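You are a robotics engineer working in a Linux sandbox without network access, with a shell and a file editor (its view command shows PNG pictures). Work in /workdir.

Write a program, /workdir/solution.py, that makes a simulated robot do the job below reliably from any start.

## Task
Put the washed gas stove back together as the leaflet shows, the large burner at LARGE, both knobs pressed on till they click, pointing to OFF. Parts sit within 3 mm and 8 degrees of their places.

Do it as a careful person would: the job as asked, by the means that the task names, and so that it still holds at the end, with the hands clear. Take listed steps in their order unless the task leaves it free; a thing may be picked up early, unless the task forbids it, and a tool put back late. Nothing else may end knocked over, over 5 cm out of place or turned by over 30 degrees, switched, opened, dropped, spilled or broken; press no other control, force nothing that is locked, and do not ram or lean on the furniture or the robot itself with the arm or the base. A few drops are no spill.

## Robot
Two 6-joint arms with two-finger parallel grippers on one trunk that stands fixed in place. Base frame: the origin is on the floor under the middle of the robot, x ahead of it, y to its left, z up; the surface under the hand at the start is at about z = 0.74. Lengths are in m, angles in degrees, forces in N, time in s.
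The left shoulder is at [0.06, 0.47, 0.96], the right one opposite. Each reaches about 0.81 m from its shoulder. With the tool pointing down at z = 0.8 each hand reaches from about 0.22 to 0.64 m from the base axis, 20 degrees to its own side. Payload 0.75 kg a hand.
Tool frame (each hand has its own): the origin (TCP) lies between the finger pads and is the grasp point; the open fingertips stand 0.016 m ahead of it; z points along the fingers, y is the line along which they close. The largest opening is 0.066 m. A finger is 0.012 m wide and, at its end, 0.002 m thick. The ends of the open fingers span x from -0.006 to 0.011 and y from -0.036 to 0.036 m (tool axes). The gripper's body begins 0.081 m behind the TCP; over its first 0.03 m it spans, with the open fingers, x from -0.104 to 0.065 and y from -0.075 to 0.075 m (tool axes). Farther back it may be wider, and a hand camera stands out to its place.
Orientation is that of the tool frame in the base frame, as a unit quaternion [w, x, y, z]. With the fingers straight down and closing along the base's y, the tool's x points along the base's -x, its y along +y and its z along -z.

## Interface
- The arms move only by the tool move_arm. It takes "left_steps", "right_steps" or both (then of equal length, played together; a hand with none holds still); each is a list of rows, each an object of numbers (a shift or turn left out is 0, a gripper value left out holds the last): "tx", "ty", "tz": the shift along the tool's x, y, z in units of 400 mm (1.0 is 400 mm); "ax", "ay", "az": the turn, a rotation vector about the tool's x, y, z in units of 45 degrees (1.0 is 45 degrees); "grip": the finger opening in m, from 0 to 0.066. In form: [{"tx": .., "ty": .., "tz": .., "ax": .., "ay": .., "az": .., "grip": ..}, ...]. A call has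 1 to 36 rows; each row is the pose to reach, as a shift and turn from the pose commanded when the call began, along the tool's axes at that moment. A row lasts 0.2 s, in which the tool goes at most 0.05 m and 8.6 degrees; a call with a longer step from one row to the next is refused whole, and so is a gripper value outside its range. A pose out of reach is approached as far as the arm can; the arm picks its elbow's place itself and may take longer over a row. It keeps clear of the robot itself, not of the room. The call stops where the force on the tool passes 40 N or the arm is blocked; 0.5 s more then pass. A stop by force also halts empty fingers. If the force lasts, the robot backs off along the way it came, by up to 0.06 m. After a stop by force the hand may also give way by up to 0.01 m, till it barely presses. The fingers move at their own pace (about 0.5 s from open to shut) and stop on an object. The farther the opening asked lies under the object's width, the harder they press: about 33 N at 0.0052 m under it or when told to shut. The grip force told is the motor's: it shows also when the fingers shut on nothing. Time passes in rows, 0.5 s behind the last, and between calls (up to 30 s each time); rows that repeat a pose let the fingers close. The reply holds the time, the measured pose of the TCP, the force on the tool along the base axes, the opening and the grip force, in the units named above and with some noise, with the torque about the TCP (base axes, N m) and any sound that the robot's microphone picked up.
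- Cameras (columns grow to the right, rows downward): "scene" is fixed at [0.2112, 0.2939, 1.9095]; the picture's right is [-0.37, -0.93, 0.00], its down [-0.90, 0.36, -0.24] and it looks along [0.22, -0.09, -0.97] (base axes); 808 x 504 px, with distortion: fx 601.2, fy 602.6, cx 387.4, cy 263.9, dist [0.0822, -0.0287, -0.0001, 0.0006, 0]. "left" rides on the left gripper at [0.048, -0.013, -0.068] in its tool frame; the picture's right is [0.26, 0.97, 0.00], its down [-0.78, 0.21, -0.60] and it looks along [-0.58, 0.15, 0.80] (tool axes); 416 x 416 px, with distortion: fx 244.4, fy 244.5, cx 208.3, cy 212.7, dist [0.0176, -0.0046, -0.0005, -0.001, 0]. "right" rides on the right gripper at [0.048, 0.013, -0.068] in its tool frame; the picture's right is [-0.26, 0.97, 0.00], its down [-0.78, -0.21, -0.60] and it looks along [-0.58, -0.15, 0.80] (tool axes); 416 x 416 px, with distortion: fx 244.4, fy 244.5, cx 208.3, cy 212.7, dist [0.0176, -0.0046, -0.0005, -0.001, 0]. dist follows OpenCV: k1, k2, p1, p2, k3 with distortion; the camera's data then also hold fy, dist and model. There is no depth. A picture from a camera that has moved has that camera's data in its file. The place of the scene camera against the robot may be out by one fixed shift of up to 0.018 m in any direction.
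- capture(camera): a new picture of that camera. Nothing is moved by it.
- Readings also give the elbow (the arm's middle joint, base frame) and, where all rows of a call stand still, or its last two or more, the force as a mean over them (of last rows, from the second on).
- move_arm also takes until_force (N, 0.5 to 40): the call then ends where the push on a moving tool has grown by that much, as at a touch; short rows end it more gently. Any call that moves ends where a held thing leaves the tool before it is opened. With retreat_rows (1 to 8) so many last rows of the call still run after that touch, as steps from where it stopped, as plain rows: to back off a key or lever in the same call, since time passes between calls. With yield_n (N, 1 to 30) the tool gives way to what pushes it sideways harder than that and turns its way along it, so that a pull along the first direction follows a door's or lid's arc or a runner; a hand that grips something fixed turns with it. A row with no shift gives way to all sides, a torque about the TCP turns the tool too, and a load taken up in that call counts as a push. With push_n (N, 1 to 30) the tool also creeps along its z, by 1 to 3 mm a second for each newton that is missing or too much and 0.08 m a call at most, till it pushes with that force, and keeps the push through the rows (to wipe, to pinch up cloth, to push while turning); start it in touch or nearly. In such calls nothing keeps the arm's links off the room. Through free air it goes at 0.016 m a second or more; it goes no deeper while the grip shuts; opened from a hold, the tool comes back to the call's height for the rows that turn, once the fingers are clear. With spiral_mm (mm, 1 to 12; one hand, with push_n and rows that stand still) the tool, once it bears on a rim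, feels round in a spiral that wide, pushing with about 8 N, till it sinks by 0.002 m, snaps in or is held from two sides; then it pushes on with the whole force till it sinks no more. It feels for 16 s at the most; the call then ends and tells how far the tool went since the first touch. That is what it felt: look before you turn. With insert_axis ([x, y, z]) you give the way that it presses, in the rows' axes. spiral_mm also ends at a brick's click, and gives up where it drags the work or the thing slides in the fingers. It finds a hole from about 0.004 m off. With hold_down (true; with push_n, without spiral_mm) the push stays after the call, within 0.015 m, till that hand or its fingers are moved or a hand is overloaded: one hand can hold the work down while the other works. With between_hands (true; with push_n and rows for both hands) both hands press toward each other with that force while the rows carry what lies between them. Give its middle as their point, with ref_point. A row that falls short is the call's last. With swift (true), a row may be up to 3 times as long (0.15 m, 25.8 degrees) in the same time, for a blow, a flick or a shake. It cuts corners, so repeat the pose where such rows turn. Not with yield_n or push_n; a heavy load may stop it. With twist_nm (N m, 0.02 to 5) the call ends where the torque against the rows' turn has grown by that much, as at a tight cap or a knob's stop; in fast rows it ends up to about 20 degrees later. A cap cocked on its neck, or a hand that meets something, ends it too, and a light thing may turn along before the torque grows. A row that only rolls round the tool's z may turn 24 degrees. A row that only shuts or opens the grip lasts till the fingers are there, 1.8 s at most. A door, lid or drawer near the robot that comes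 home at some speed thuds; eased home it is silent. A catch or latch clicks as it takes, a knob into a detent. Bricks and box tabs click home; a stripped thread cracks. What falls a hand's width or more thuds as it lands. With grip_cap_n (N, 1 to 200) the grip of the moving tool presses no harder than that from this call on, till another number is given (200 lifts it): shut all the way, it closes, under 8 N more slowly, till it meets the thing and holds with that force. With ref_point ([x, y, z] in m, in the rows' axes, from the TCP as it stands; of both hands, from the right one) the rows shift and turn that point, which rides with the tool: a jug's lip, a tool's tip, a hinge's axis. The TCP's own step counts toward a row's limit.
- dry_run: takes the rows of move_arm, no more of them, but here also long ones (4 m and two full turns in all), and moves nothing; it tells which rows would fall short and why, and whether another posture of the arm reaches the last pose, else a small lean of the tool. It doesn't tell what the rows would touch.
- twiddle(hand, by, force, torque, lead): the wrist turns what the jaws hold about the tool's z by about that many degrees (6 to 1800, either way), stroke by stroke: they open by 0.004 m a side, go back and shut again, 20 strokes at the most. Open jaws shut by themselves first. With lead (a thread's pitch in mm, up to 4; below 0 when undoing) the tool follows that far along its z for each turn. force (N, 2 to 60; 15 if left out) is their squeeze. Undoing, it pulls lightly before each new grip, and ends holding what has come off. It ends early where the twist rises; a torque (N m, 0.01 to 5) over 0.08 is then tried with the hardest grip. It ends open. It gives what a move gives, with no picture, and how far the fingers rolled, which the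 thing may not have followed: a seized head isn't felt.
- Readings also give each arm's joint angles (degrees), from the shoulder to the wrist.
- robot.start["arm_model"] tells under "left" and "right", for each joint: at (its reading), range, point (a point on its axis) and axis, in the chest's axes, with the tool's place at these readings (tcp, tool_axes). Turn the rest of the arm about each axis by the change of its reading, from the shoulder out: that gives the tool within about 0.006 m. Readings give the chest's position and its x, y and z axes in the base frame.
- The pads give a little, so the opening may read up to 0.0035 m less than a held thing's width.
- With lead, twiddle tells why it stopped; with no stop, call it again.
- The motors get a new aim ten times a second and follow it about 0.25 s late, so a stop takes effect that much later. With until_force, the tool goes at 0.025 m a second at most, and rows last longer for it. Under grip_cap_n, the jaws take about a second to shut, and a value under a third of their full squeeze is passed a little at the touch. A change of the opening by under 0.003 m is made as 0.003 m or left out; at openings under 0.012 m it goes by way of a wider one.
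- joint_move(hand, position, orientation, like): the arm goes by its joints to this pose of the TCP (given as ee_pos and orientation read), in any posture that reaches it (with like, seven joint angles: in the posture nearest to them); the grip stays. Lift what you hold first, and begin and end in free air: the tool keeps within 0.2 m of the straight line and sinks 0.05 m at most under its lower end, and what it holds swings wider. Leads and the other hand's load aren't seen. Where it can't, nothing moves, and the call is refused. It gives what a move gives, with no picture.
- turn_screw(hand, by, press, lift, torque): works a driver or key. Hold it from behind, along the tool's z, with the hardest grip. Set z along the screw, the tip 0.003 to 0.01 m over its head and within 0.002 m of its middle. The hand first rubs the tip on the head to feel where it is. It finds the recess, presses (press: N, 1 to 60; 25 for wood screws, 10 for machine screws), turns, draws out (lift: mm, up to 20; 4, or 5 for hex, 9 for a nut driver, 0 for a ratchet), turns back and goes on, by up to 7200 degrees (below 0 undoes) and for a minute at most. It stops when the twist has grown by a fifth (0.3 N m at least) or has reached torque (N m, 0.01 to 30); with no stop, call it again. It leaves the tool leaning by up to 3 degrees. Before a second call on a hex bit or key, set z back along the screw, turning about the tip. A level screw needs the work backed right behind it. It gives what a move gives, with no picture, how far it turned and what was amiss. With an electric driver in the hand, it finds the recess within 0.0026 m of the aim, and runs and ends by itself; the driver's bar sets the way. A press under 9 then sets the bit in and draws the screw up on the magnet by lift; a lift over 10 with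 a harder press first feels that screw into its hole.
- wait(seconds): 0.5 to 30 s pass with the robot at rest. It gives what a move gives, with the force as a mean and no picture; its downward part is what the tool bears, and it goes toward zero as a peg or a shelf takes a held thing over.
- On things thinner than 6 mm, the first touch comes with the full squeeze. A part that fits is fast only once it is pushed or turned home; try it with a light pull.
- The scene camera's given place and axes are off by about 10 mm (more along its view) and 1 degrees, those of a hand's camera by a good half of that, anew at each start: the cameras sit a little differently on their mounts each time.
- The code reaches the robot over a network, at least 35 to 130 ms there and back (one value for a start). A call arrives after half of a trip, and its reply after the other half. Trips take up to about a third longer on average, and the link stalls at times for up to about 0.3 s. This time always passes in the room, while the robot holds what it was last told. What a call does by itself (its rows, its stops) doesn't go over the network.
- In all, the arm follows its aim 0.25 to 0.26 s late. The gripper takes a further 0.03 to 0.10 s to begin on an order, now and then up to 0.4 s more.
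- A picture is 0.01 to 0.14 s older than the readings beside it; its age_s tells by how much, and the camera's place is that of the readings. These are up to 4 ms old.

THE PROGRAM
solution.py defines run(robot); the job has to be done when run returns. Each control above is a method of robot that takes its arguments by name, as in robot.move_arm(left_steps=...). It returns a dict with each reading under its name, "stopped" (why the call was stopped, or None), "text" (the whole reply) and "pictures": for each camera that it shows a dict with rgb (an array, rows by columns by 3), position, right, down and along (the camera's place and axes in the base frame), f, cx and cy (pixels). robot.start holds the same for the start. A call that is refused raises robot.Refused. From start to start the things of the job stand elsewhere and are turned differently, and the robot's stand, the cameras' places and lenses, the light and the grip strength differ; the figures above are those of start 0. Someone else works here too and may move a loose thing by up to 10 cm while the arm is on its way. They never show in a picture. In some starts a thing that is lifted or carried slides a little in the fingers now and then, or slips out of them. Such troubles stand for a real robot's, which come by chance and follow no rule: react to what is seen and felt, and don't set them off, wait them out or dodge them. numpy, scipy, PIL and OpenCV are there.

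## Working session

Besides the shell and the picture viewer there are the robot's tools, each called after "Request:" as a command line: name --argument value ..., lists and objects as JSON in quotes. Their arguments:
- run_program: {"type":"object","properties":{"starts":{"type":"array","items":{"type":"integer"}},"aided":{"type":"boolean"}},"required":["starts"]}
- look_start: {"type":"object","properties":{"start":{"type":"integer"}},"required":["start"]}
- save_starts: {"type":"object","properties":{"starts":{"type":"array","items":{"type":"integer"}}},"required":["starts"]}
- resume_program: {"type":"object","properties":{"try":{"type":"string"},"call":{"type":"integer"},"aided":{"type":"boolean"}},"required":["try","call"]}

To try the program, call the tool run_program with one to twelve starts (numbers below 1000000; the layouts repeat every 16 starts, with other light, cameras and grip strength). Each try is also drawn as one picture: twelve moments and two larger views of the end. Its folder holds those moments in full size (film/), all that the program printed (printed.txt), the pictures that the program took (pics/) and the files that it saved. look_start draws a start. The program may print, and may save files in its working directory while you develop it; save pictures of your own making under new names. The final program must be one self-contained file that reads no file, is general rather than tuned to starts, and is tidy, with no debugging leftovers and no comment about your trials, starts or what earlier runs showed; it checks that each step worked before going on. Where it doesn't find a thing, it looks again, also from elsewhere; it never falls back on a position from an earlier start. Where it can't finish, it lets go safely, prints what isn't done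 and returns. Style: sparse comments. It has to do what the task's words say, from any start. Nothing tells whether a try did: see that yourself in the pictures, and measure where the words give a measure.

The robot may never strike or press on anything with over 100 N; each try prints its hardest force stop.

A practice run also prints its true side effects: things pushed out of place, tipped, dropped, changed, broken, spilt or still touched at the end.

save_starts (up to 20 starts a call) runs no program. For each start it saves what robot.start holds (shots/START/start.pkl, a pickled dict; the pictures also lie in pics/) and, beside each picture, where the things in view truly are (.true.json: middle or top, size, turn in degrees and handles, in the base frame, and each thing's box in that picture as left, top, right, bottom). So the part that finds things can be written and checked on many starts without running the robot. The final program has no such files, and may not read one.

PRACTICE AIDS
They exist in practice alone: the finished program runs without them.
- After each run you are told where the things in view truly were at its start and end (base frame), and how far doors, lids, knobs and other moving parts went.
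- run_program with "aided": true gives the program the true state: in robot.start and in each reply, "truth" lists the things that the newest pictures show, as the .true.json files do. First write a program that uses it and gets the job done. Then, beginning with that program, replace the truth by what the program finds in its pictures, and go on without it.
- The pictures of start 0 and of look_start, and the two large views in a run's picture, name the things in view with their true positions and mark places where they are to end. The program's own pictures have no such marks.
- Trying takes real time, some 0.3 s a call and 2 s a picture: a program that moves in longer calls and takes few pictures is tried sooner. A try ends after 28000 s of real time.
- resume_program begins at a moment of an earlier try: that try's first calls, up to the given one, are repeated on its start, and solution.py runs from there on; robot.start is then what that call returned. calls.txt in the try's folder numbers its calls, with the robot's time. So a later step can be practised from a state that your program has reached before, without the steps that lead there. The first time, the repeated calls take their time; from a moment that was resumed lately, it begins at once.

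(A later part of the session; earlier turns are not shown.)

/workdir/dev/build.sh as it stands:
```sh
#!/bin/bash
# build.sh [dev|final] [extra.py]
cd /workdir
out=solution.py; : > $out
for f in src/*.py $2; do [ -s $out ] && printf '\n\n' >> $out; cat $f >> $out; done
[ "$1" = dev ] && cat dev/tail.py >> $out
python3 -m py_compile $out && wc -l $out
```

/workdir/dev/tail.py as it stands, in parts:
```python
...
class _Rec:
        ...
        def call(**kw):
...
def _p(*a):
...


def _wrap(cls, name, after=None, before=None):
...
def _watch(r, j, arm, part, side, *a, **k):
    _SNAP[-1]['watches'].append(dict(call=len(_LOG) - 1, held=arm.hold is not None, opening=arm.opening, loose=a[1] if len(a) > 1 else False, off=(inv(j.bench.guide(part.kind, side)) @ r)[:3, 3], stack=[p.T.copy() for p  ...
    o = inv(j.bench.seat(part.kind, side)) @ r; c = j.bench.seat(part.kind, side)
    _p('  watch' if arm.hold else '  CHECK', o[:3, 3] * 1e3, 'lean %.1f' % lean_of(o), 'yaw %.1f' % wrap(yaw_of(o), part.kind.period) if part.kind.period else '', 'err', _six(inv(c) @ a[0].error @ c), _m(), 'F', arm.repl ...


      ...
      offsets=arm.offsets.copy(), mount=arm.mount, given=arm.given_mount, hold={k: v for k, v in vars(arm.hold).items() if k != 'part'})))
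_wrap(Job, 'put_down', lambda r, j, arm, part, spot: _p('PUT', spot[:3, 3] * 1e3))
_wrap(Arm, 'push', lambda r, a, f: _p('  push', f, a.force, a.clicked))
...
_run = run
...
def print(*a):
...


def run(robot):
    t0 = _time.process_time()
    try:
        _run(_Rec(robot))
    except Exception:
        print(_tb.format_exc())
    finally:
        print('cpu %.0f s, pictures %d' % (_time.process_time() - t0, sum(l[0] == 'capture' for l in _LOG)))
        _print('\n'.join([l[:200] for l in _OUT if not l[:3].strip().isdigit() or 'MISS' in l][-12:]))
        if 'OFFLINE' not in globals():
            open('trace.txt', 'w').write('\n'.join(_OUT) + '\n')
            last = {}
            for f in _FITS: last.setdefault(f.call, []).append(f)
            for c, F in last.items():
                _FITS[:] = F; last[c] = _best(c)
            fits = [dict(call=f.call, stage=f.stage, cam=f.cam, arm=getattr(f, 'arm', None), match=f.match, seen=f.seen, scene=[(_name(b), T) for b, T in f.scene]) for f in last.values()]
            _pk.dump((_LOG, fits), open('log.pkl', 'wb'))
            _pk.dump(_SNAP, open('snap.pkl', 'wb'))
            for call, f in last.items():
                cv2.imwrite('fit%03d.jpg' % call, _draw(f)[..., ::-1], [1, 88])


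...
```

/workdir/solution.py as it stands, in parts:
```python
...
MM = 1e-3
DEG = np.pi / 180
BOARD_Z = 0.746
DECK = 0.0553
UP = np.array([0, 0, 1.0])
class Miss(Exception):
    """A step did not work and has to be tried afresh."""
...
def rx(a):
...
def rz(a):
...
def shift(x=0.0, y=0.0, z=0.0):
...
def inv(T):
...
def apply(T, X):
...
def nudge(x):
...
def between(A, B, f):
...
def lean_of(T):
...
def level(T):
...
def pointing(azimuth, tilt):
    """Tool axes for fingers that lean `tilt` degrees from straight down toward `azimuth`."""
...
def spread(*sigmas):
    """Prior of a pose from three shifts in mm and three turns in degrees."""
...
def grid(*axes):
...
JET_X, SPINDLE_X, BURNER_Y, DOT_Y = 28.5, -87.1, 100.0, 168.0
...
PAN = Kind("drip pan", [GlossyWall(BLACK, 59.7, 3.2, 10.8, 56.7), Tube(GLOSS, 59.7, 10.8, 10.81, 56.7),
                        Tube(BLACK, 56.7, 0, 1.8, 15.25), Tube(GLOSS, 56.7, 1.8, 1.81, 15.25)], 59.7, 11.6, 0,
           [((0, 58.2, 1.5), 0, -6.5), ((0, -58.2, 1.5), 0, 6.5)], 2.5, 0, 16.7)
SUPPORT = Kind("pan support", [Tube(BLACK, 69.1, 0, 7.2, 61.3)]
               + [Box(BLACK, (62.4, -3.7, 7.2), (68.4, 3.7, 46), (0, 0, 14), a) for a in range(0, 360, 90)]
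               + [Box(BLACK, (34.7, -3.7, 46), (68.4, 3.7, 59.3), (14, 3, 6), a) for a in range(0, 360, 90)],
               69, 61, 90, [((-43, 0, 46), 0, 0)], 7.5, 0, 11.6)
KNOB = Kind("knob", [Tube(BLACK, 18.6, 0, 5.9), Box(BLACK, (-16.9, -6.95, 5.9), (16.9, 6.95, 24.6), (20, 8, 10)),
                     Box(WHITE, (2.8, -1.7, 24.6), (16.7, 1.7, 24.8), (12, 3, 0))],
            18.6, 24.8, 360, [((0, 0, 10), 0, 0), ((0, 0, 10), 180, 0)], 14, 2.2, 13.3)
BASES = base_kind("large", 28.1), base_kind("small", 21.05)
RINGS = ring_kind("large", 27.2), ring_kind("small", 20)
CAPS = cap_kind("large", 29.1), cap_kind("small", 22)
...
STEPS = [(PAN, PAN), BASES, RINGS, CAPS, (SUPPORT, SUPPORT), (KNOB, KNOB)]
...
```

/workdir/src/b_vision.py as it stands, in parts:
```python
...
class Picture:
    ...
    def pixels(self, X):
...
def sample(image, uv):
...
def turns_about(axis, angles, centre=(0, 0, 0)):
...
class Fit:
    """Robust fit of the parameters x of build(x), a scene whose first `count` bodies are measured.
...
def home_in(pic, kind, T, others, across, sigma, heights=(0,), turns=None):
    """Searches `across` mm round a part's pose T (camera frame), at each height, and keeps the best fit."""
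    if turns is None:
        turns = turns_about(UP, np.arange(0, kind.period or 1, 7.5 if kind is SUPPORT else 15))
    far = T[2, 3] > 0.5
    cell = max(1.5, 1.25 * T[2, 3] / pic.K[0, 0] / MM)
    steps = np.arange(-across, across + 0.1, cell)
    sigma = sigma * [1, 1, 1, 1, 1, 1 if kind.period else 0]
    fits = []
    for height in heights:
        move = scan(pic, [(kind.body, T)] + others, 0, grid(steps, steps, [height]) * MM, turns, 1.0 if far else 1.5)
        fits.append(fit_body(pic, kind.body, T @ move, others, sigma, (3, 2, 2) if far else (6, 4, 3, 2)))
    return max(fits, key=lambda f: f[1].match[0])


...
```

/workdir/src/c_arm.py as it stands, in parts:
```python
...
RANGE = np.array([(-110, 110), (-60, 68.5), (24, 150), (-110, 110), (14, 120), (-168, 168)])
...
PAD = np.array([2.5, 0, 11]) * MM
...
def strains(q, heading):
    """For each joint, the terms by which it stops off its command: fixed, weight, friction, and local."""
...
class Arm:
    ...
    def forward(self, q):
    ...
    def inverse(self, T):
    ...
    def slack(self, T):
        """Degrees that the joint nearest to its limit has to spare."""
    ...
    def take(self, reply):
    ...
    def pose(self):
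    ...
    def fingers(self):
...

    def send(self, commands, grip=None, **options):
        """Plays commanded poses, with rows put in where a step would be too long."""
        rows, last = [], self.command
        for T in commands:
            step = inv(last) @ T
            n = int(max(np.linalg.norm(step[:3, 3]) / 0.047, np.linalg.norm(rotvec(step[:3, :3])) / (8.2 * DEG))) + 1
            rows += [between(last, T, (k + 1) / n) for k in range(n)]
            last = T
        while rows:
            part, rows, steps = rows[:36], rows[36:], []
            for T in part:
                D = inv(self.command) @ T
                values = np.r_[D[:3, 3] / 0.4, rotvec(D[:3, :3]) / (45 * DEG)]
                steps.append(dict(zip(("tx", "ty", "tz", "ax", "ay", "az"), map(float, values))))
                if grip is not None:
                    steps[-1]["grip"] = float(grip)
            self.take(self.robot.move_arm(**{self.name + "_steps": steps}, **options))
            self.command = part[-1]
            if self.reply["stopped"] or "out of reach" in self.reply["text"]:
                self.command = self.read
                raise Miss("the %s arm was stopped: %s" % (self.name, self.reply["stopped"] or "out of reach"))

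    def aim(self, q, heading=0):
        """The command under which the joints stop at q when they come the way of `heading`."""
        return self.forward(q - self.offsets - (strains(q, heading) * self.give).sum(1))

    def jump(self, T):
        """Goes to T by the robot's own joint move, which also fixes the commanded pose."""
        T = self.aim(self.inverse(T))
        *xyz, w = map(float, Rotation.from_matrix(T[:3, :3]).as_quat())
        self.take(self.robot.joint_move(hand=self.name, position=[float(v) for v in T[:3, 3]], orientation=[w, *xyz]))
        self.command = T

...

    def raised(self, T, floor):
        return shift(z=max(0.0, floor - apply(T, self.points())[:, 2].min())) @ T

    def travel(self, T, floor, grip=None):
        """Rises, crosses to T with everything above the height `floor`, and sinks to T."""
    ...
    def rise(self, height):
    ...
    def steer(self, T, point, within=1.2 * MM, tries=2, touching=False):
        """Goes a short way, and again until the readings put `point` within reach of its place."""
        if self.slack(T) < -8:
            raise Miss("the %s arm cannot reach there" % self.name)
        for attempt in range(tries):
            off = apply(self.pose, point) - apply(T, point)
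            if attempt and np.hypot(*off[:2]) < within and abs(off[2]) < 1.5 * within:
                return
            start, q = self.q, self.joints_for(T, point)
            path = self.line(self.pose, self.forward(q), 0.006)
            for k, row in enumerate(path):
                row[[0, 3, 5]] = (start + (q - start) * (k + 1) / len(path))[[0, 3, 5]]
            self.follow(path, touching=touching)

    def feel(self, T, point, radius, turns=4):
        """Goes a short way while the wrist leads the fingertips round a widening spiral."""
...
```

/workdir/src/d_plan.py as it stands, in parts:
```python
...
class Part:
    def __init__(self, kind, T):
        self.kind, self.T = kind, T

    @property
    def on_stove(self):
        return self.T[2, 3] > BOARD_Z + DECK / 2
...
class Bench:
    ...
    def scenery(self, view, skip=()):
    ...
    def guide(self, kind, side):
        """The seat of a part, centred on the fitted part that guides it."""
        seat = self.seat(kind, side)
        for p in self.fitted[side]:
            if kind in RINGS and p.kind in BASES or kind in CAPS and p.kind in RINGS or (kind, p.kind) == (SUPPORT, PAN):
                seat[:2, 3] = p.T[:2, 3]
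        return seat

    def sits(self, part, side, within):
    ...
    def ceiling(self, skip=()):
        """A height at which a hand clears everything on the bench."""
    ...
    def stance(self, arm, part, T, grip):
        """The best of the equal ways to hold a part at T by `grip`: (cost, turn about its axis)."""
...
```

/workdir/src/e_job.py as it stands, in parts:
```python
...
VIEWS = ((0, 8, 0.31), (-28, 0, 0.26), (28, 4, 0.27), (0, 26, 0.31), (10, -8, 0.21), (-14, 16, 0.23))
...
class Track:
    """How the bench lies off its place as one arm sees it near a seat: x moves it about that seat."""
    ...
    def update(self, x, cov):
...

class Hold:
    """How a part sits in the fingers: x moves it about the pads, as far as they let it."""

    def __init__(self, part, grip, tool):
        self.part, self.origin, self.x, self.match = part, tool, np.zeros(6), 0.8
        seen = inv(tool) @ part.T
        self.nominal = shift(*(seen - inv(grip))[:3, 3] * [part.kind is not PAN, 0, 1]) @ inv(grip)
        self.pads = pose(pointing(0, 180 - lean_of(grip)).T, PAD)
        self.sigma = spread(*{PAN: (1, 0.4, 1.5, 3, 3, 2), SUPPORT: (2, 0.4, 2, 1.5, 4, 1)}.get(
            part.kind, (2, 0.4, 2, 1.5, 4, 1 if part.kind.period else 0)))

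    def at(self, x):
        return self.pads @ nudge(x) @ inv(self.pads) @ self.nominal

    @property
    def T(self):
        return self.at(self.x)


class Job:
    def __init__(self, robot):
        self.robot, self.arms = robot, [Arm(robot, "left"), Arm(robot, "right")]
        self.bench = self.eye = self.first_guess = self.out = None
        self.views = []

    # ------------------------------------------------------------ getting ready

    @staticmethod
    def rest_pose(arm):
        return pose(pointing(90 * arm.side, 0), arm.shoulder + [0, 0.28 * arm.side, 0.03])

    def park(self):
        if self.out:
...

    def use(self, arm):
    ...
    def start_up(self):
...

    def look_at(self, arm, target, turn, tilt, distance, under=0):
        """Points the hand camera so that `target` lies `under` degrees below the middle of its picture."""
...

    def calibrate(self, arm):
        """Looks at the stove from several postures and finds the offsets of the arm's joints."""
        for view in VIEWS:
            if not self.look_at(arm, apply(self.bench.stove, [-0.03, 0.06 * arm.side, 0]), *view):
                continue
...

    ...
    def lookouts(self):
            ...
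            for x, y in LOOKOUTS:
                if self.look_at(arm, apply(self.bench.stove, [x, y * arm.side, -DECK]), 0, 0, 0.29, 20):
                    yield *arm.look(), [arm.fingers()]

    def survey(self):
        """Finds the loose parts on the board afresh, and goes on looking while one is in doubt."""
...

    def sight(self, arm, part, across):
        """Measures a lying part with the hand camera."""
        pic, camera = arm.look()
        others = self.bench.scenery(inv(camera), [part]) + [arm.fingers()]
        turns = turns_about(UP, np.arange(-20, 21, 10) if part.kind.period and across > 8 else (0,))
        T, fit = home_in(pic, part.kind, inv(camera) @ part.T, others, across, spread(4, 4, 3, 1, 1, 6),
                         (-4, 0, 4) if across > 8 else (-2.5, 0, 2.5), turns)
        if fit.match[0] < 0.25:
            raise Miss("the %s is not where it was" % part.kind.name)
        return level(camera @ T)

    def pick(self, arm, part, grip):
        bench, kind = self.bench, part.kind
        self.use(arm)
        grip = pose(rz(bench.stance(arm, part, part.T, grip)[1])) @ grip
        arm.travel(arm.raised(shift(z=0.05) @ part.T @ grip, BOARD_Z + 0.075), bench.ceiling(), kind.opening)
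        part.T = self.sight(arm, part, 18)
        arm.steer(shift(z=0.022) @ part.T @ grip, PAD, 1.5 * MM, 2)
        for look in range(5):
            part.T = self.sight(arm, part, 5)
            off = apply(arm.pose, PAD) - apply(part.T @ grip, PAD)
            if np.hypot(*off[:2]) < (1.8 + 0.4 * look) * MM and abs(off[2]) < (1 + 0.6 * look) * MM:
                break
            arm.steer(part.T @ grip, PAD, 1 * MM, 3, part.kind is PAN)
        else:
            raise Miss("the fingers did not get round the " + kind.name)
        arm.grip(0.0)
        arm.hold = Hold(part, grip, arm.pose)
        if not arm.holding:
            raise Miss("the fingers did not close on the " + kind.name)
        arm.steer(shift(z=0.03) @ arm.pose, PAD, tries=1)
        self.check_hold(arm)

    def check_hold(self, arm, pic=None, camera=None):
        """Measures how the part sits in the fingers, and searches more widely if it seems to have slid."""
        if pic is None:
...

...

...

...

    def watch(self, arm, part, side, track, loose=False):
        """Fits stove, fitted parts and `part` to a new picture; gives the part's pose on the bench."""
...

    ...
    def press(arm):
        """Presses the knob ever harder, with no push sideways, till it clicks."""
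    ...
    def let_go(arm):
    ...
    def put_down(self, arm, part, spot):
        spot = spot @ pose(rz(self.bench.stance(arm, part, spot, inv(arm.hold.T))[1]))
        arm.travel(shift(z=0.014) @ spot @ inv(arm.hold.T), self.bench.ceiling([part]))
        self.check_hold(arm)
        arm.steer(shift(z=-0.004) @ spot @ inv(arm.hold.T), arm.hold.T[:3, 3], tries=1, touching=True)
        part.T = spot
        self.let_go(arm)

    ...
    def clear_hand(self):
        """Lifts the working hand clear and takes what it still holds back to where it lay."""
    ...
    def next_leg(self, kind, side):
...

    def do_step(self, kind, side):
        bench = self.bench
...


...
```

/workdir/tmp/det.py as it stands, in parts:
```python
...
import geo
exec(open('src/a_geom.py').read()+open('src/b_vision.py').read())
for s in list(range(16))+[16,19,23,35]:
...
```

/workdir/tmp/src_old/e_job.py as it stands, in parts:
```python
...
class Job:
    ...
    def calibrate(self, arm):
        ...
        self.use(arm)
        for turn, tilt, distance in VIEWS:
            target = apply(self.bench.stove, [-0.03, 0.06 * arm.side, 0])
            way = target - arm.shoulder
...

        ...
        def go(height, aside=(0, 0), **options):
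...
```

```bash
cd /workdir && cp -r src tmp/src_019 && python3 - <<'EOF'
import re
def sub(path, old, new, count=1):
    s=open(path).read()
    assert old in s, (path, old[:60])
    open(path,'w').write(s.replace(old,new,count))

# ---- vision
sub('src/b_vision.py','''    return max(fits, key=lambda f: f[1].match[0])
''','''    return max(fits, key=lambda f: f[1].match[0] - ((inv(T) @ f[0])[2, 3] / 0.02) ** 2)


def jet_shows(pic, jet):
    """Tells whether the brass side of the jet (camera frame) is in view, as it is once a pan is down."""
    eye = inv(jet)[:3, 3]
    a, z = grid(np.arctan2(eye[1], eye[0]) + np.linspace(-0.7, 0.7, 7), np.arange(5, 13, 1.5)).T
    uv = pic.pixels(apply(jet, np.c_[13.65 * np.cos(a), 13.65 * np.sin(a), z] * MM))
    r, g, b = np.median(sample(pic.rgb.astype(np.float32), uv[None])[0], 0)
    return (r - b) / (r + g + b + 3) > 0.37
''')

# ---- arm
A='src/c_arm.py'
sub(A,'''    def send(self, commands, grip=None, **options):''','''    def call(self, control, **arguments):
        try:
            self.take(getattr(self.robot, control)(**arguments))
        except self.robot.Refused as refusal:
            raise Miss("the %s arm refused a move: %s" % (self.name, refusal))

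    def send(self, commands, grip=None):''')
sub(A,'''self.take(self.robot.move_arm(**{self.name + "_steps": steps}, **options))''','''self.call("move_arm", **{self.name + "_steps": steps})''')
sub(A,'''        self.take(self.robot.joint_move(hand=self.name, position=[float(v) for v in T[:3, 3]], orientation=[w, *xyz]))''',
'''        self.call("joint_move", hand=self.name, position=[float(v) for v in T[:3, 3]], orientation=[w, *xyz])''')
sub(A,'''        return self.forward(q - self.offsets - (strains(q, heading) * self.give).sum(1))
''','''        reading = np.clip(q - self.offsets, *(RANGE + [-8, 8]).T)
        return self.forward(reading - (strains(q, heading) * self.give).sum(1))
''')
sub(A,'''        if self.slack(T) < -8:
            raise Miss("the %s arm cannot reach there" % self.name)
''','')
sub(A,'''    def raised(self, T, floor):''','''    def carrying(self, T):
        """The tool's pose with the held part at T. Where reach is short, the part keeps some of its lean."""
        for share in (1, 0.5, 0):
            tool = T @ inv(pose(between(self.hold.nominal, self.hold.T, share)[:3, :3], self.hold.T[:3, 3]))
            if self.slack(tool) > -4:
                break
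        return tool

    def raised(self, T, floor):''')

# ---- plan
P='src/d_plan.py'
sub(P,'''            if kind in RINGS and p.kind in BASES or kind in CAPS and p.kind in RINGS or (kind, p.kind) == (SUPPORT, PAN):
                seat[:2, 3] = p.T[:2, 3]
''','''            if kind in RINGS and p.kind in BASES or kind in CAPS and p.kind in RINGS or (kind, p.kind) == (SUPPORT, PAN):
                seat[:2, 3] += 0.6 * (p.T - seat)[:2, 3]
''')
sub(P,'''"""The seat of a part, centred on the fitted part that guides it."""''','''"""The seat of a part, drawn toward the fitted part that guides it."""''')

J='src/e_job.py'
s=open(J).read()
a=s.index('class Hold:'); b=s.index('class Job:')
s=s[:a]+'''class Hold:
    """How a part sits in the fingers: x moves it about the pads, as far as they let it."""

    def __init__(self, part, grip, tool, seen):
        self.part, self.grip, self.origin, self.x, self.match = part, grip, tool, np.zeros(6), 0.8
        self.nominal = shift(*(inv(tool) @ seen - inv(grip))[:3, 3] * [part.kind is not PAN, 0, 1]) @ inv(grip)
        self.pads = pose(pointing(0, 180 - lean_of(grip)).T, PAD)
        self.sigma = spread(*{PAN: (1, 0.4, 1.5, 3, 3, 2), SUPPORT: (2, 0.4, 2, 1.5, 4, 1)}.get(
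            part.kind, (2, 0.4, 2, 1.5, 4, 1 if part.kind.period else 0)))

    def at(self, x):
        return self.pads @ nudge(x) @ inv(self.pads) @ self.nominal

    @property
    def T(self):
        return self.at(self.x)


'''+s[b:]
a=s.index('    def sight('); b=s.index('    def check_hold(')
s=s[:a]+'''    def sight(self, arm, part, across):
        """Gives the pose of a lying part as the hand camera sees it, and notes its place."""
        pic, camera = arm.look()
        others = self.bench.scenery(inv(camera), [part]) + [arm.fingers()]
        turns = turns_about(UP, np.arange(-20, 21, 10) if part.kind.period and across > 8 else (0,))
        T, fit = home_in(pic, part.kind, inv(camera) @ part.T, others, across, spread(4, 4, 3, 1, 1, 6),
                         (-4, 0, 4) if across > 8 else (-2.5, 0, 2.5), turns)
        if fit.match[0] < 0.25:
            raise Miss("the %s is not where it was" % part.kind.name)
        seen = level(camera @ T)
        part.T = shift(z=(part.T - seen)[2, 3]) @ seen
        return seen

    def pick(self, arm, part, grip):
        bench, kind = self.bench, part.kind
        self.use(arm)
        grip = pose(rz(bench.stance(arm, part, part.T, grip)[1])) @ grip
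        arm.travel(arm.raised(shift(z=0.05) @ part.T @ grip, BOARD_Z + 0.075), bench.ceiling(), kind.opening)
        arm.steer(shift(z=0.022) @ self.sight(arm, part, 18) @ grip, PAD, 1.5 * MM, 2)
        for look in range(5):
            seen = self.sight(arm, part, 5)
            off = apply(arm.pose, PAD) - apply(seen @ grip, PAD)
            if np.hypot(*off[:2]) < (1.8 + 0.4 * look) * MM and abs(off[2]) < (1 + 0.6 * look) * MM:
                break
            arm.steer(seen @ grip, PAD, 1 * MM, 3, kind is PAN)
        else:
            raise Miss("the fingers did not get round the " + kind.name)
        arm.grip(0.0)
        arm.hold = Hold(part, grip, arm.pose, seen)
        if not arm.holding:
            raise Miss("the fingers did not close on the " + kind.name)
        arm.steer(shift(z=0.03) @ arm.pose, PAD, tries=1)
        self.check_hold(arm)

'''+s[b:]
a=s.index('    def watch('); b=s.index('    @staticmethod\n    def press(')
s=s[:a]+'''    def watch(self, arm, part, side, track, free=False):
        """Fits stove, fitted parts and `part` to a new picture; gives the part's pose on the bench."""
        bench, hold, (pic, camera) = self.bench, arm.hold, arm.look()
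        stack = [p for p in bench.fitted[side] if (p.kind is KNOB) == (part.kind is KNOB)]
        if free:
            self.check_hold(arm, pic, camera)

        def build(x):
            V = inv(camera) @ track.at(track.mean + x[:6])
            below = [(p.kind.body, V @ shift(*x[12 + 2 * k:14 + 2 * k]) @ p.T) for k, p in enumerate(stack)]
            rest = bench.scenery(V, stack + [part])
            own = inv(arm.mount) @ hold.at(x[6:12]) if hold else V @ part.T @ nudge(x[6:12])
            return [(part.kind.body, own), rest[0]] + below + rest[1:] + [arm.fingers()]

        sigma = hold.sigma if hold else spread(2, 2, 0.6, 1, 1, 3 if part.kind.period else 0)
        play = [(1.2 if p.kind is PAN else 0.4 if hold else 0.8) * MM for p in stack for _ in "xy"]
        root = np.diag(np.r_[np.zeros(6), sigma, play])
        root[:6, :6] = np.linalg.cholesky(track.cov)
        start = np.r_[track.x - track.mean, hold.x if hold else np.zeros(6), np.zeros(len(play))]
        starts = [start]
        if track.fresh:
            starts += [start + np.r_[step, np.zeros(len(start) - 3)] * MM for step in np.vstack([np.eye(3), -np.eye(3)]) * 3.5]
        fit = max((Fit(pic, build, root, 2 + len(stack), (7, 5, 3, 2), x) for x in starts),
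                  key=lambda f: f.match[1:] @ np.sqrt(f.seen[1:]))
        if fit.match[0] < 0.1:
            raise Miss("the %s is not where it should be" % part.kind.name)
        track.update(track.mean + fit.x[:6], fit.cov)
        if hold:
            hold.x = fit.x[6:12]
        else:
            for k, p in enumerate(stack):
                p.T = shift(*fit.x[12 + 2 * k:14 + 2 * k]) @ p.T
        return inv(track.error) @ camera @ fit.scene[0][1]

    def fit_part(self, arm, part, side):
        """Steers the held part onto its seat and lets go."""
        bench, kind, hold = self.bench, part.kind, arm.hold
        track = Track(bench.seat(kind, side))
        turn = pose(rz(bench.stance(arm, part, track.centre, hold.grip)[1]))
        seat, guide = (shift(*-part.bias) @ T @ turn for T in (track.centre, bench.guide(kind, side)))

        def aim(over, height):
            return arm.carrying(track.error @ over @ shift(z=height)), hold.T[:3, 3]

        def felt():
            return inv(track.error) @ arm.pose @ hold.T

        def watch(over, free=False):
            part.T = self.watch(arm, part, side, track, free)
            return np.linalg.norm((part.T - over)[:2, 3]), (part.T - over)[2, 3]

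        def is_down():
            if kind is PAN:
                pic, camera = arm.look()
                part.T = level(felt())
                return jet_shows(pic, inv(camera) @ track.error @ track.centre) and (part.T - seat)[2, 3] < 5 * MM
            across, height = watch(guide)
            return across < 4.5 * MM and height < min(4 * MM, 0.6 * kind.entry)

        arm.travel(aim(guide, kind.entry + 0.035)[0], bench.ceiling([part]))
        watch(guide, True)
        arm.steer(*aim(guide, kind.entry + 0.016), tries=1)
        watch(guide, True)
        depth = (-3 if kind is KNOB else 0.8) * MM
        for attempt in range(5):
            for _ in range(4):
                arm.steer(*aim(guide, kind.entry + 3.5 * MM))
                if watch(guide, True)[0] < 1.5 * MM:
                    break
            inside = aim(guide, max(kind.entry - 7 * MM, depth))
            if attempt or kind is KNOB:
                arm.feel(*inside, 2.5 * MM)
            else:
                arm.steer(*inside, tries=1, touching=True)
            for more in (0, 2 * MM):
                if max(depth + 1.2 * MM, 0.5 * MM) < (felt() - seat)[2, 3] < kind.entry - 2 * MM:
                    arm.steer(*aim(guide if kind is KNOB else seat, depth - more), tries=1, touching=True)
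            if is_down():
                break
            arm.rise(max(kind.entry - (part.T - seat)[2, 3], 0) + 5 * MM)
        else:
            raise Miss("the %s does not go onto its seat" % kind.name)
        if kind is KNOB:
            self.press(arm)
        for _ in range(3):
            if kind is KNOB or np.linalg.norm((part.T - seat)[:2, 3]) < 1.1 * MM:
                break
            arm.steer(*aim(seat, 1.2 * MM), within=0.7 * MM, touching=True)
            is_down()
        self.let_go(arm)
        part.T = level(part.T)
        part.T[2, 3] = seat[2, 3]

    def inspect(self, arm, part, side):
        """Looks down on a part that has been let go, and tells whether it sits on its seat."""
        seat, believed = self.bench.seat(part.kind, side), part.T
        target = apply(self.bench.stove, [(JET_X - 30) * MM, side * BURNER_Y * MM, 0.015])
        self.look_at(arm, seat[:3, 3] if part.kind is KNOB else target, 0, range(-5, 45, 5), 0.21, 15)
        part.T = self.watch(arm, part, side, Track(seat))
        part.bias[:2] = np.clip((part.T - believed)[:2, 3], -3 * MM, 3 * MM)
        return self.bench.sits(part, side, (2.8 if part.kind in (PAN, KNOB) else 2.1) * MM)

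'''+s[b:]
a=s.index('    def look_at('); b=s.index('    def calibrate(')
s=s[:a]+'''    def look_at(self, arm, target, turn, tilts, distance, under=0):
        """Points the hand camera so that `target` lies `under` degrees below the middle of its picture."""
        way = (target - arm.shoulder) * [1, 1, 0]
        for back in np.arange(30) * 0.01:
            for tilt in tilts:
                T = pose(pointing(np.arctan2(way[1], way[0]) / DEG + turn, tilt))
                T[:3, 3] = target - apply(T @ arm.mount, rx(-under)[:, 2] * distance)
                T[2, 3] = max(T[2, 3], 0.91, self.bench.ceiling() + 0.03)
                T[:3, 3] += (back if arm.inverse(T)[2] > 90 else -back) * way / np.linalg.norm(way)
                if arm.slack(T) >= 8:
                    self.use(arm)
                    arm.travel(T, max(0.89, self.bench.ceiling()), 0.066)
                    return True
        return False

'''+s[b:]
s=s.replace('''        for view in VIEWS:
            if not self.look_at(arm, apply(self.bench.stove, [-0.03, 0.06 * arm.side, 0]), *view):''','''        for turn, tilt, distance in VIEWS:
            if not self.look_at(arm, apply(self.bench.stove, [-0.03, 0.06 * arm.side, 0]), turn, [tilt], distance):''')
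s=s.replace("-DECK]), 0, 0, 0.29, 20):","-DECK]), 0, [0, 10, 20], 0.29, 20):")
s=s.replace('''        spot = spot @ pose(rz(self.bench.stance(arm, part, spot, inv(arm.hold.T))[1]))
        arm.travel(shift(z=0.014) @ spot @ inv(arm.hold.T), self.bench.ceiling([part]))
        self.check_hold(arm)
        arm.steer(shift(z=-0.004) @ spot @ inv(arm.hold.T), arm.hold.T[:3, 3], tries=1, touching=True)
''','''        spot = spot @ pose(rz(self.bench.stance(arm, part, spot, arm.hold.grip)[1]))
        arm.travel(arm.carrying(shift(z=0.014) @ spot), self.bench.ceiling([part]))
        self.check_hold(arm)
        arm.steer(arm.carrying(shift(z=-0.003) @ spot), arm.hold.T[:3, 3], tries=1, touching=True)
''')
a=s.index('    def do_step(')
s=s[:a]+'''    def recover(self):
        for _ in range(3):
            try:
                self.clear_hand()
                return self.survey()
            except Miss as miss:
                print("Trying again:", miss)
        raise Miss("the hand did not come clear")

    def do_step(self, kind, side):
        bench, unseen = self.bench, 0
        for _ in range(12):
            unseen = 0 if any(p.kind is kind for p in bench.loose) else unseen + 1
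            if unseen > 2:
                raise Miss("the %s was not found" % kind.name)
            try:
                (_, part, arm, grip, end), last = self.next_leg(kind, side)
                self.pick(arm, part, grip)
                if not last:
                    self.put_down(arm, part, end)
                    continue
                self.fit_part(arm, part, side)
                if self.inspect(arm, part, side):
                    part.T = shift(z=(end - part.T)[2, 3]) @ level(part.T)
                    bench.loose.remove(part)
                    bench.fitted[side].append(part)
                    return
            except Miss as miss:
                print("Trying again:", miss)
                self.recover()
        raise Miss("the %s could not be fitted" % kind.name)

    def withdraw(self):
        for _ in range(3):
            try:
                if self.out and self.out.hold:
                    self.clear_hand()
                return self.park()
            except Miss as miss:
                print("Trying again:", miss)


def run(robot):
    job = Job(robot)
    steps = [(kind, burner) for kinds in STEPS for kind, burner in zip(kinds, ("LARGE", "SMALL"))]
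    try:
        job.start_up()
        job.survey()
        while steps:
            kind, burner = steps[0]
            job.do_step(kind, job.bench.large * (1 if burner == "LARGE" else -1))
            steps.pop(0)
    except Miss as miss:
        print("Giving up: %s. Not fitted: %s." % (miss, ", ".join("%s at %s" % (k.name, b) for k, b in steps)))
    job.withdraw()
'''
open(J,'w').write(s)
sub(P,'''        self.kind, self.T = kind, T
''','''        self.kind, self.T = kind, T
        # How far the part ended from where it was seen in the fingers, when last let go on its seat.
        self.bias = np.zeros(3)
''')

# ---- dev tail
T='dev/tail.py'
sub(T,"loose=a[1] if len(a) > 1 else False,","loose=a[1] if len(a) > 1 else False, seat_off=(inv(j.bench.seat(part.kind, side)) @ r)[:3, 3],")
sub(T,"_wrap(Job, 'put_down',","""_wrap(Job, 'inspect', lambda r, j, arm, part, side: _p('  INSPECT', r, 'bias', part.bias[:2] * 1e3, 'tilt %.0f' % (180 - lean_of(arm.pose)), [((inv(j.bench.seat(p.kind, side)) @ p.T)[:2, 3] * 1e3).round(1).tolist() for p in j.bench.fitted[side]]))
_js = jet_shows
def jet_shows(*a):
    r = _js(*a); _p('  jet', r); return r
_wrap(Job, 'let_go', None, None) if 0 else None
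_wrap(Job, 'put_down',""")
sub(T,"        _run(_Rec(robot))\n","        robot = _Rec(robot)\n        _run(robot)\n        robot.capture(camera='scene')\n")
EOF
sed -i "/_wrap(Job, 'let_go', None, None) if 0 else None/d" dev/tail.py; dev/build.sh dev; python3 -m pyflakes solution.py 2>/dev/null | head
```

```text
1591 solution.py
```

Request:
run_program --starts '[131,125,134,138,130,142]' --aided true

```text
start 131: the program ran to its end; ended at 1310 s after 553 calls; force stops 0; side effects: none; picture: runs/020_start131/film.png
truly, at the start (base frame, m): table-top gas stove middle [0.668, 0.147, 0.782], turned -89.0 degrees; drip pan middle [0.524, 0.445, 0.752], turned -89.0 degrees; large burner base middle [0.409, -0.158, 0.761], turned 97.0 degrees; large flame ring middle [0.396, 0.22, 0.752], turned -166.0 degrees; large burner cap middle [0.409, 0.387, 0.754], turned -134.0 degrees; pan support middle [0.697, 0.535, 0.776], turned -105.0 degrees; drip pan middle [0.53, -0.243, 0.752], turned -173.0 degrees; small burner base middle [0.388, 0.047, 0.761], turned -149.0 degrees; small flame ring middle [0.4, 0.134, 0.752], turned 18.0 degrees; small burner cap middle [0.462, -0.048, 0.754], turned -99.0 degrees; pan support middle [0.734, -0.224, 0.776], turned -39.0 degrees; stove knob middle [0.389, 0.301, 0.758], turned -96.0 degrees; stove knob middle [0.478, 0.082, 0.758], turned -102.0 degrees
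truly, at the end (base frame, m): table-top gas stove middle [0.668, 0.147, 0.782], turned -89.0 degrees; drip pan middle [0.689, 0.247, 0.807], turned -28.0 degrees; large burner base middle [0.688, 0.247, 0.819], turned 108.0 degrees; large flame ring middle [0.689, 0.247, 0.834], turned 116.0 degrees; large burner cap middle [0.69, 0.246, 0.842], turned -43.0 degrees; pan support middle [0.688, 0.247, 0.831], turned -179.0 degrees; drip pan middle [0.692, 0.048, 0.807], turned 169.0 degrees; small burner base middle [0.691, 0.048, 0.819], turned 155.0 degrees; small flame ring middle [0.691, 0.048, 0.834], turned 107.0 degrees; small burner cap middle [0.69, 0.049, 0.842], turned -74.0 degrees; pan support middle [0.69, 0.048, 0.831], turned 1.0 degrees; stove knob middle [0.573, 0.246, 0.817], turned -89.0 degrees; stove knob middle [0.576, 0.046, 0.817], turned -89.0 degrees; tomato carton middle [0.44, 0.711, 0.759], turned -4.0 degrees
truly, parts that move: brown carton right bottom flap turns from 90 (shut) to 0 (open) degrees: -0 at the start, -0 to -0 on the way, -0 at the end; brown carton back bottom flap turns from 90 (shut) to 0 (open) degrees: 0 at the start, 0 to 0 on the way, 0 at the end
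Trying again: the small flame ring does not go onto its seat
Trying again: the left arm was stopped: stopped in row 6 (left hand): the held thing left the tool; the commanded pose is now the measured one
cpu 278 s, pictures 181

start 125: the program ran to its end; ended at 1469 s after 625 calls; force stops 0; side effects: none; picture: runs/020_start125/film.png
truly, at the start (base frame, m): table-top gas stove middle [0.62, 0.19, 0.782], turned -88.0 degrees; drip pan middle [0.46, 0.508, 0.752], turned 66.0 degrees; large burner base middle [0.417, 0.004, 0.761], turned -89.0 degrees; large flame ring middle [0.401, 0.201, 0.752], turned 34.0 degrees; large burner cap middle [0.331, 0.393, 0.754], turned 93.0 degrees; pan support middle [0.68, 0.562, 0.776], turned -105.0 degrees; drip pan middle [0.499, -0.195, 0.752], turned 1.0 degrees; small burner base middle [0.434, 0.331, 0.761], turned -108.0 degrees; small flame ring middle [0.504, -0.087, 0.752], turned -8.0 degrees; small burner cap middle [0.377, -0.129, 0.754], turned 26.0 degrees; pan support middle [0.706, -0.12, 0.776], turned 108.0 degrees; stove knob middle [0.374, 0.331, 0.758], turned -80.0 degrees; stove knob middle [0.353, 0.091, 0.758], turned 80.0 degrees
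truly, at the end (base frame, m): table-top gas stove middle [0.62, 0.19, 0.782], turned -88.0 degrees; drip pan middle [0.638, 0.291, 0.807], turned 117.0 degrees; large burner base middle [0.638, 0.29, 0.819], turned -69.0 degrees; large burner cap middle [0.638, 0.291, 0.842], turned -35.0 degrees; pan support middle [0.639, 0.292, 0.831], turned -178.0 degrees; drip pan middle [0.645, 0.091, 0.807], turned 15.0 degrees; small burner base middle [0.645, 0.091, 0.819], turned -167.0 degrees; small flame ring middle [0.644, 0.092, 0.834], turned -23.0 degrees; small burner cap middle [0.644, 0.091, 0.842], turned 53.0 degrees; pan support middle [0.645, 0.092, 0.831], turned 92.0 degrees; stove knob middle [0.523, 0.286, 0.817], turned -88.0 degrees; stove knob middle [0.53, 0.087, 0.817], turned -88.0 degrees; tomato carton middle [0.39, 0.761, 0.759], turned -4.0 degrees
truly, parts that move: brown carton right bottom flap turns from 90 (shut) to 0 (open) degrees: -0 at the start, -0 to -0 on the way, -0 at the end
Trying again: the left arm was stopped: stopped in row 6 (left hand): the held thing left the tool; the commanded pose is now the measured one
126   MISS sight the drip pan is not where it was m 0.03/426
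Trying again: the drip pan is not where it was
Trying again: the left arm was stopped: stopped in row 5 (left hand): the held thing left the tool; the commanded pose is now the measured one
Trying again: the left arm was stopped: stopped in row 5 (left hand): the held thing left the tool; the commanded pose is now the measured one
Trying again: the left arm was stopped: stopped in row 4 (left hand): the held thing left the tool; the commanded pose is now the measured one
cpu 371 s, pictures 207

start 134: the program ran to its end; ended at 1005 s after 419 calls; force stops 0; side effects: none; picture: runs/020_start134/film.png
truly, at the start (base frame, m): table-top gas stove middle [0.595, 0.147, 0.782], turned -91.0 degrees; drip pan middle [0.439, 0.536, 0.752], turned 129.0 degrees; large burner base middle [0.358, -0.055, 0.761], turned 177.0 degrees; large flame ring middle [0.418, 0.206, 0.752], turned -91.0 degrees; large burner cap middle [0.344, 0.344, 0.754], turned 76.0 degrees; pan support middle [0.683, 0.512, 0.776], turned 38.0 degrees; drip pan middle [0.379, -0.217, 0.752], turned 43.0 degrees; small burner base middle [0.421, 0.316, 0.761], turned -91.0 degrees; small flame ring middle [0.323, 0.018, 0.752], turned -105.0 degrees; small burner cap middle [0.348, 0.12, 0.754], turned 179.0 degrees; pan support middle [0.647, -0.156, 0.776], turned 169.0 degrees; stove knob middle [0.341, 0.242, 0.758], turned 130.0 degrees; stove knob middle [0.426, 0.023, 0.758], turned 88.0 degrees; blue work board middle [0.619, 0.147, 0.743], turned -91.0 degrees
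truly, at the end (base frame, m): table-top gas stove middle [0.595, 0.147, 0.782], turned -91.0 degrees; drip pan middle [0.619, 0.247, 0.807], turned -172.0 degrees; large burner base middle [0.618, 0.247, 0.819], turned -145.0 degrees; large flame ring middle [0.618, 0.246, 0.834], turned -123.0 degrees; large burner cap middle [0.619, 0.246, 0.842], turned -36.0 degrees; pan support middle [0.618, 0.247, 0.831], turned -1.0 degrees; drip pan middle [0.615, 0.046, 0.807], turned -50.0 degrees; small burner base middle [0.614, 0.047, 0.819], turned 178.0 degrees; small flame ring middle [0.613, 0.047, 0.834], turned -146.0 degrees; small burner cap middle [0.613, 0.047, 0.842], turned 107.0 degrees; pan support middle [0.614, 0.048, 0.831], turned -91.0 degrees; stove knob middle [0.503, 0.249, 0.817], turned -92.0 degrees; stove knob middle [0.499, 0.049, 0.817], turned -92.0 degrees; tomato carton middle [0.39, 0.711, 0.759], turned -4.0 degrees
cpu 224 s, pictures 142

start 138: the program ran to its end; ended at 1123 s after 470 calls; force stops 0; side effects: none; picture: runs/020_start138/film.png
truly, at the start (base frame, m): table-top gas stove middle [0.653, 0.177, 0.782], turned -90.0 degrees; drip pan middle [0.437, 0.514, 0.752], turned 99.0 degrees; large burner base middle [0.476, 0.012, 0.761], turned -90.0 degrees; large flame ring middle [0.476, 0.232, 0.752], turned -90.0 degrees; large burner cap middle [0.379, 0.37, 0.754], turned -162.0 degrees; pan support middle [0.736, 0.557, 0.776], turned 136.0 degrees; drip pan middle [0.483, -0.141, 0.752], turned -76.0 degrees; small burner base middle [0.577, 0.5, 0.761], turned -12.0 degrees; small flame ring middle [0.394, 0.136, 0.752], turned 106.0 degrees; small burner cap middle [0.383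, -0.014, 0.754], turned -122.0 degrees; pan support middle [0.72, -0.162, 0.776], turned 34.0 degrees; stove knob middle [0.375, 0.297, 0.758], turned 93.0 degrees; stove knob middle [0.376, 0.073, 0.758], turned 149.0 degrees
truly, at the end (base frame, m): table-top gas stove middle [0.653, 0.177, 0.782], turned -90.0 degrees; drip pan middle [0.675, 0.277, 0.807], turned 169.0 degrees; large burner base middle [0.675, 0.277, 0.819], turned -89.0 degrees; large flame ring middle [0.675, 0.277, 0.834], turned -130.0 degrees; large burner cap middle [0.675, 0.277, 0.842], turned 99.0 degrees; pan support middle [0.674, 0.278, 0.831], turned 91.0 degrees; drip pan middle [0.675, 0.078, 0.807], turned -35.0 degrees; small burner base middle [0.676, 0.078, 0.819], turned 14.0 degrees; small flame ring middle [0.675, 0.078, 0.834], turned -164.0 degrees; small burner cap middle [0.675, 0.079, 0.842], turned -152.0 degrees; pan support middle [0.674, 0.078, 0.831], turned -179.0 degrees; stove knob middle [0.56, 0.277, 0.817], turned -90.0 degrees; stove knob middle [0.56, 0.077, 0.817], turned -91.0 degrees; tomato carton middle [0.44, 0.761, 0.759], turned -4.0 degrees
cpu 271 s, pictures 159

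start 130: the program ran to its end; ended at 1144 s after 522 calls; force stops 0; side effects: none; picture: runs/020_start130/film.png
truly, at the start (base frame, m): table-top gas stove middle [0.59, 0.153, 0.782], turned -90.0 degrees; drip pan middle [0.45, 0.453, 0.752], turned -90.0 degrees; large burner base middle [0.413, -0.012, 0.761], turned -90.0 degrees; large flame ring middle [0.386, 0.226, 0.752], turned -136.0 degrees; large burner cap middle [0.316, 0.456, 0.754], turned 81.0 degrees; pan support middle [0.665, 0.536, 0.776], turned -174.0 degrees; drip pan middle [0.407, -0.217, 0.752], turned -136.0 degrees; small burner base middle [0.487, 0.554, 0.761], turned -1.0 degrees; small flame ring middle [0.408, 0.133, 0.752], turned 122.0 degrees; small burner cap middle [0.335, -0.087, 0.754], turned -95.0 degrees; pan support middle [0.644, -0.246, 0.776], turned -105.0 degrees; stove knob middle [0.302, 0.191, 0.758], turned 104.0 degrees; stove knob middle [0.315, 0.051, 0.758], turned -4.0 degrees; blue work board middle [0.615, 0.153, 0.743], turned -90.0 degrees
truly, at the end (base frame, m): table-top gas stove middle [0.59, 0.153, 0.782], turned -90.0 degrees; drip pan middle [0.613, 0.253, 0.807], turned -18.0 degrees; large burner base middle [0.612, 0.253, 0.819], turned -90.0 degrees; large flame ring middle [0.612, 0.253, 0.834], turned 154.0 degrees; large burner cap middle [0.612, 0.253, 0.842], turned -58.0 degrees; pan support middle [0.613, 0.253, 0.831], turned 90.0 degrees; drip pan middle [0.612, 0.053, 0.807], turned -124.0 degrees; small burner base middle [0.613, 0.054, 0.819], turned 31.0 degrees; small flame ring middle [0.612, 0.054, 0.834], turned 74.0 degrees; small burner cap middle [0.612, 0.053, 0.842], turned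 -104.0 degrees; pan support middle [0.612, 0.054, 0.831], turned -90.0 degrees; stove knob middle [0.497, 0.253, 0.817], turned -90.0 degrees; stove knob middle [0.497, 0.053, 0.817], turned -90.0 degrees; tomato carton middle [0.39, 0.711, 0.759], turned -4.0 degrees
 69   MISS sight the drip pan is not where it was m 0.03/374
Trying again: the drip pan is not where it was
Trying again: the left arm was stopped: stopped in row 6 (left hand): the held thing left the tool; the commanded pose is now the measured one
cpu 260 s, pictures 170

start 142: the program ran to its end; ended at 1132 s after 481 calls; force stops 0; side effects: none; picture: runs/020_start142/film.png
truly, at the start (base frame, m): table-top gas stove middle [0.599, 0.092, 0.782], turned -90.0 degrees; drip pan middle [0.442, 0.427, 0.752], turned 20.0 degrees; large burner base middle [0.422, -0.073, 0.761], turned -90.0 degrees; large flame ring middle [0.421, 0.147, 0.752], turned -90.0 degrees; large burner cap middle [0.346, 0.285, 0.754], turned 26.0 degrees; pan support middle [0.639, 0.433, 0.776], turned 42.0 degrees; drip pan middle [0.382, -0.247, 0.752], turned -171.0 degrees; small burner base middle [0.352, 0.102, 0.761], turned 116.0 degrees; small flame ring middle [0.311, -0.02, 0.752], turned -75.0 degrees; small burner cap middle [0.51, -0.199, 0.754], turned 121.0 degrees; pan support middle [0.677, -0.254, 0.776], turned 128.0 degrees; stove knob middle [0.374, 0.21, 0.758], turned 173.0 degrees; stove knob middle [0.349, 0.04, 0.758], turned 7.0 degrees
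truly, at the end (base frame, m): table-top gas stove middle [0.598, 0.092, 0.782], turned -90.0 degrees; drip pan middle [0.62, 0.193, 0.807], turned 90.0 degrees; large burner base middle [0.62, 0.192, 0.819], turned -80.0 degrees; large flame ring middle [0.62, 0.192, 0.834], turned -101.0 degrees; large burner cap middle [0.62, 0.192, 0.842], turned -86.0 degrees; pan support middle [0.62, 0.192, 0.831], turned 0.0 degrees; drip pan middle [0.621, -0.008, 0.807], turned -73.0 degrees; small burner base middle [0.621, -0.008, 0.819], turned 54.0 degrees; small flame ring middle [0.62, -0.009, 0.834], turned -156.0 degrees; small burner cap middle [0.62, -0.01, 0.842], turned 43.0 degrees; pan support middle [0.621, -0.009, 0.831], turned -180.0 degrees; stove knob middle [0.505, 0.192, 0.817], turned -90.0 degrees; stove knob middle [0.505, -0.008, 0.817], turned -89.0 degrees
297   MISS sight the small burner cap is not where it was m 0.00/104
Trying again: the small burner cap is not where it was
cpu 254 s, pictures 156
```

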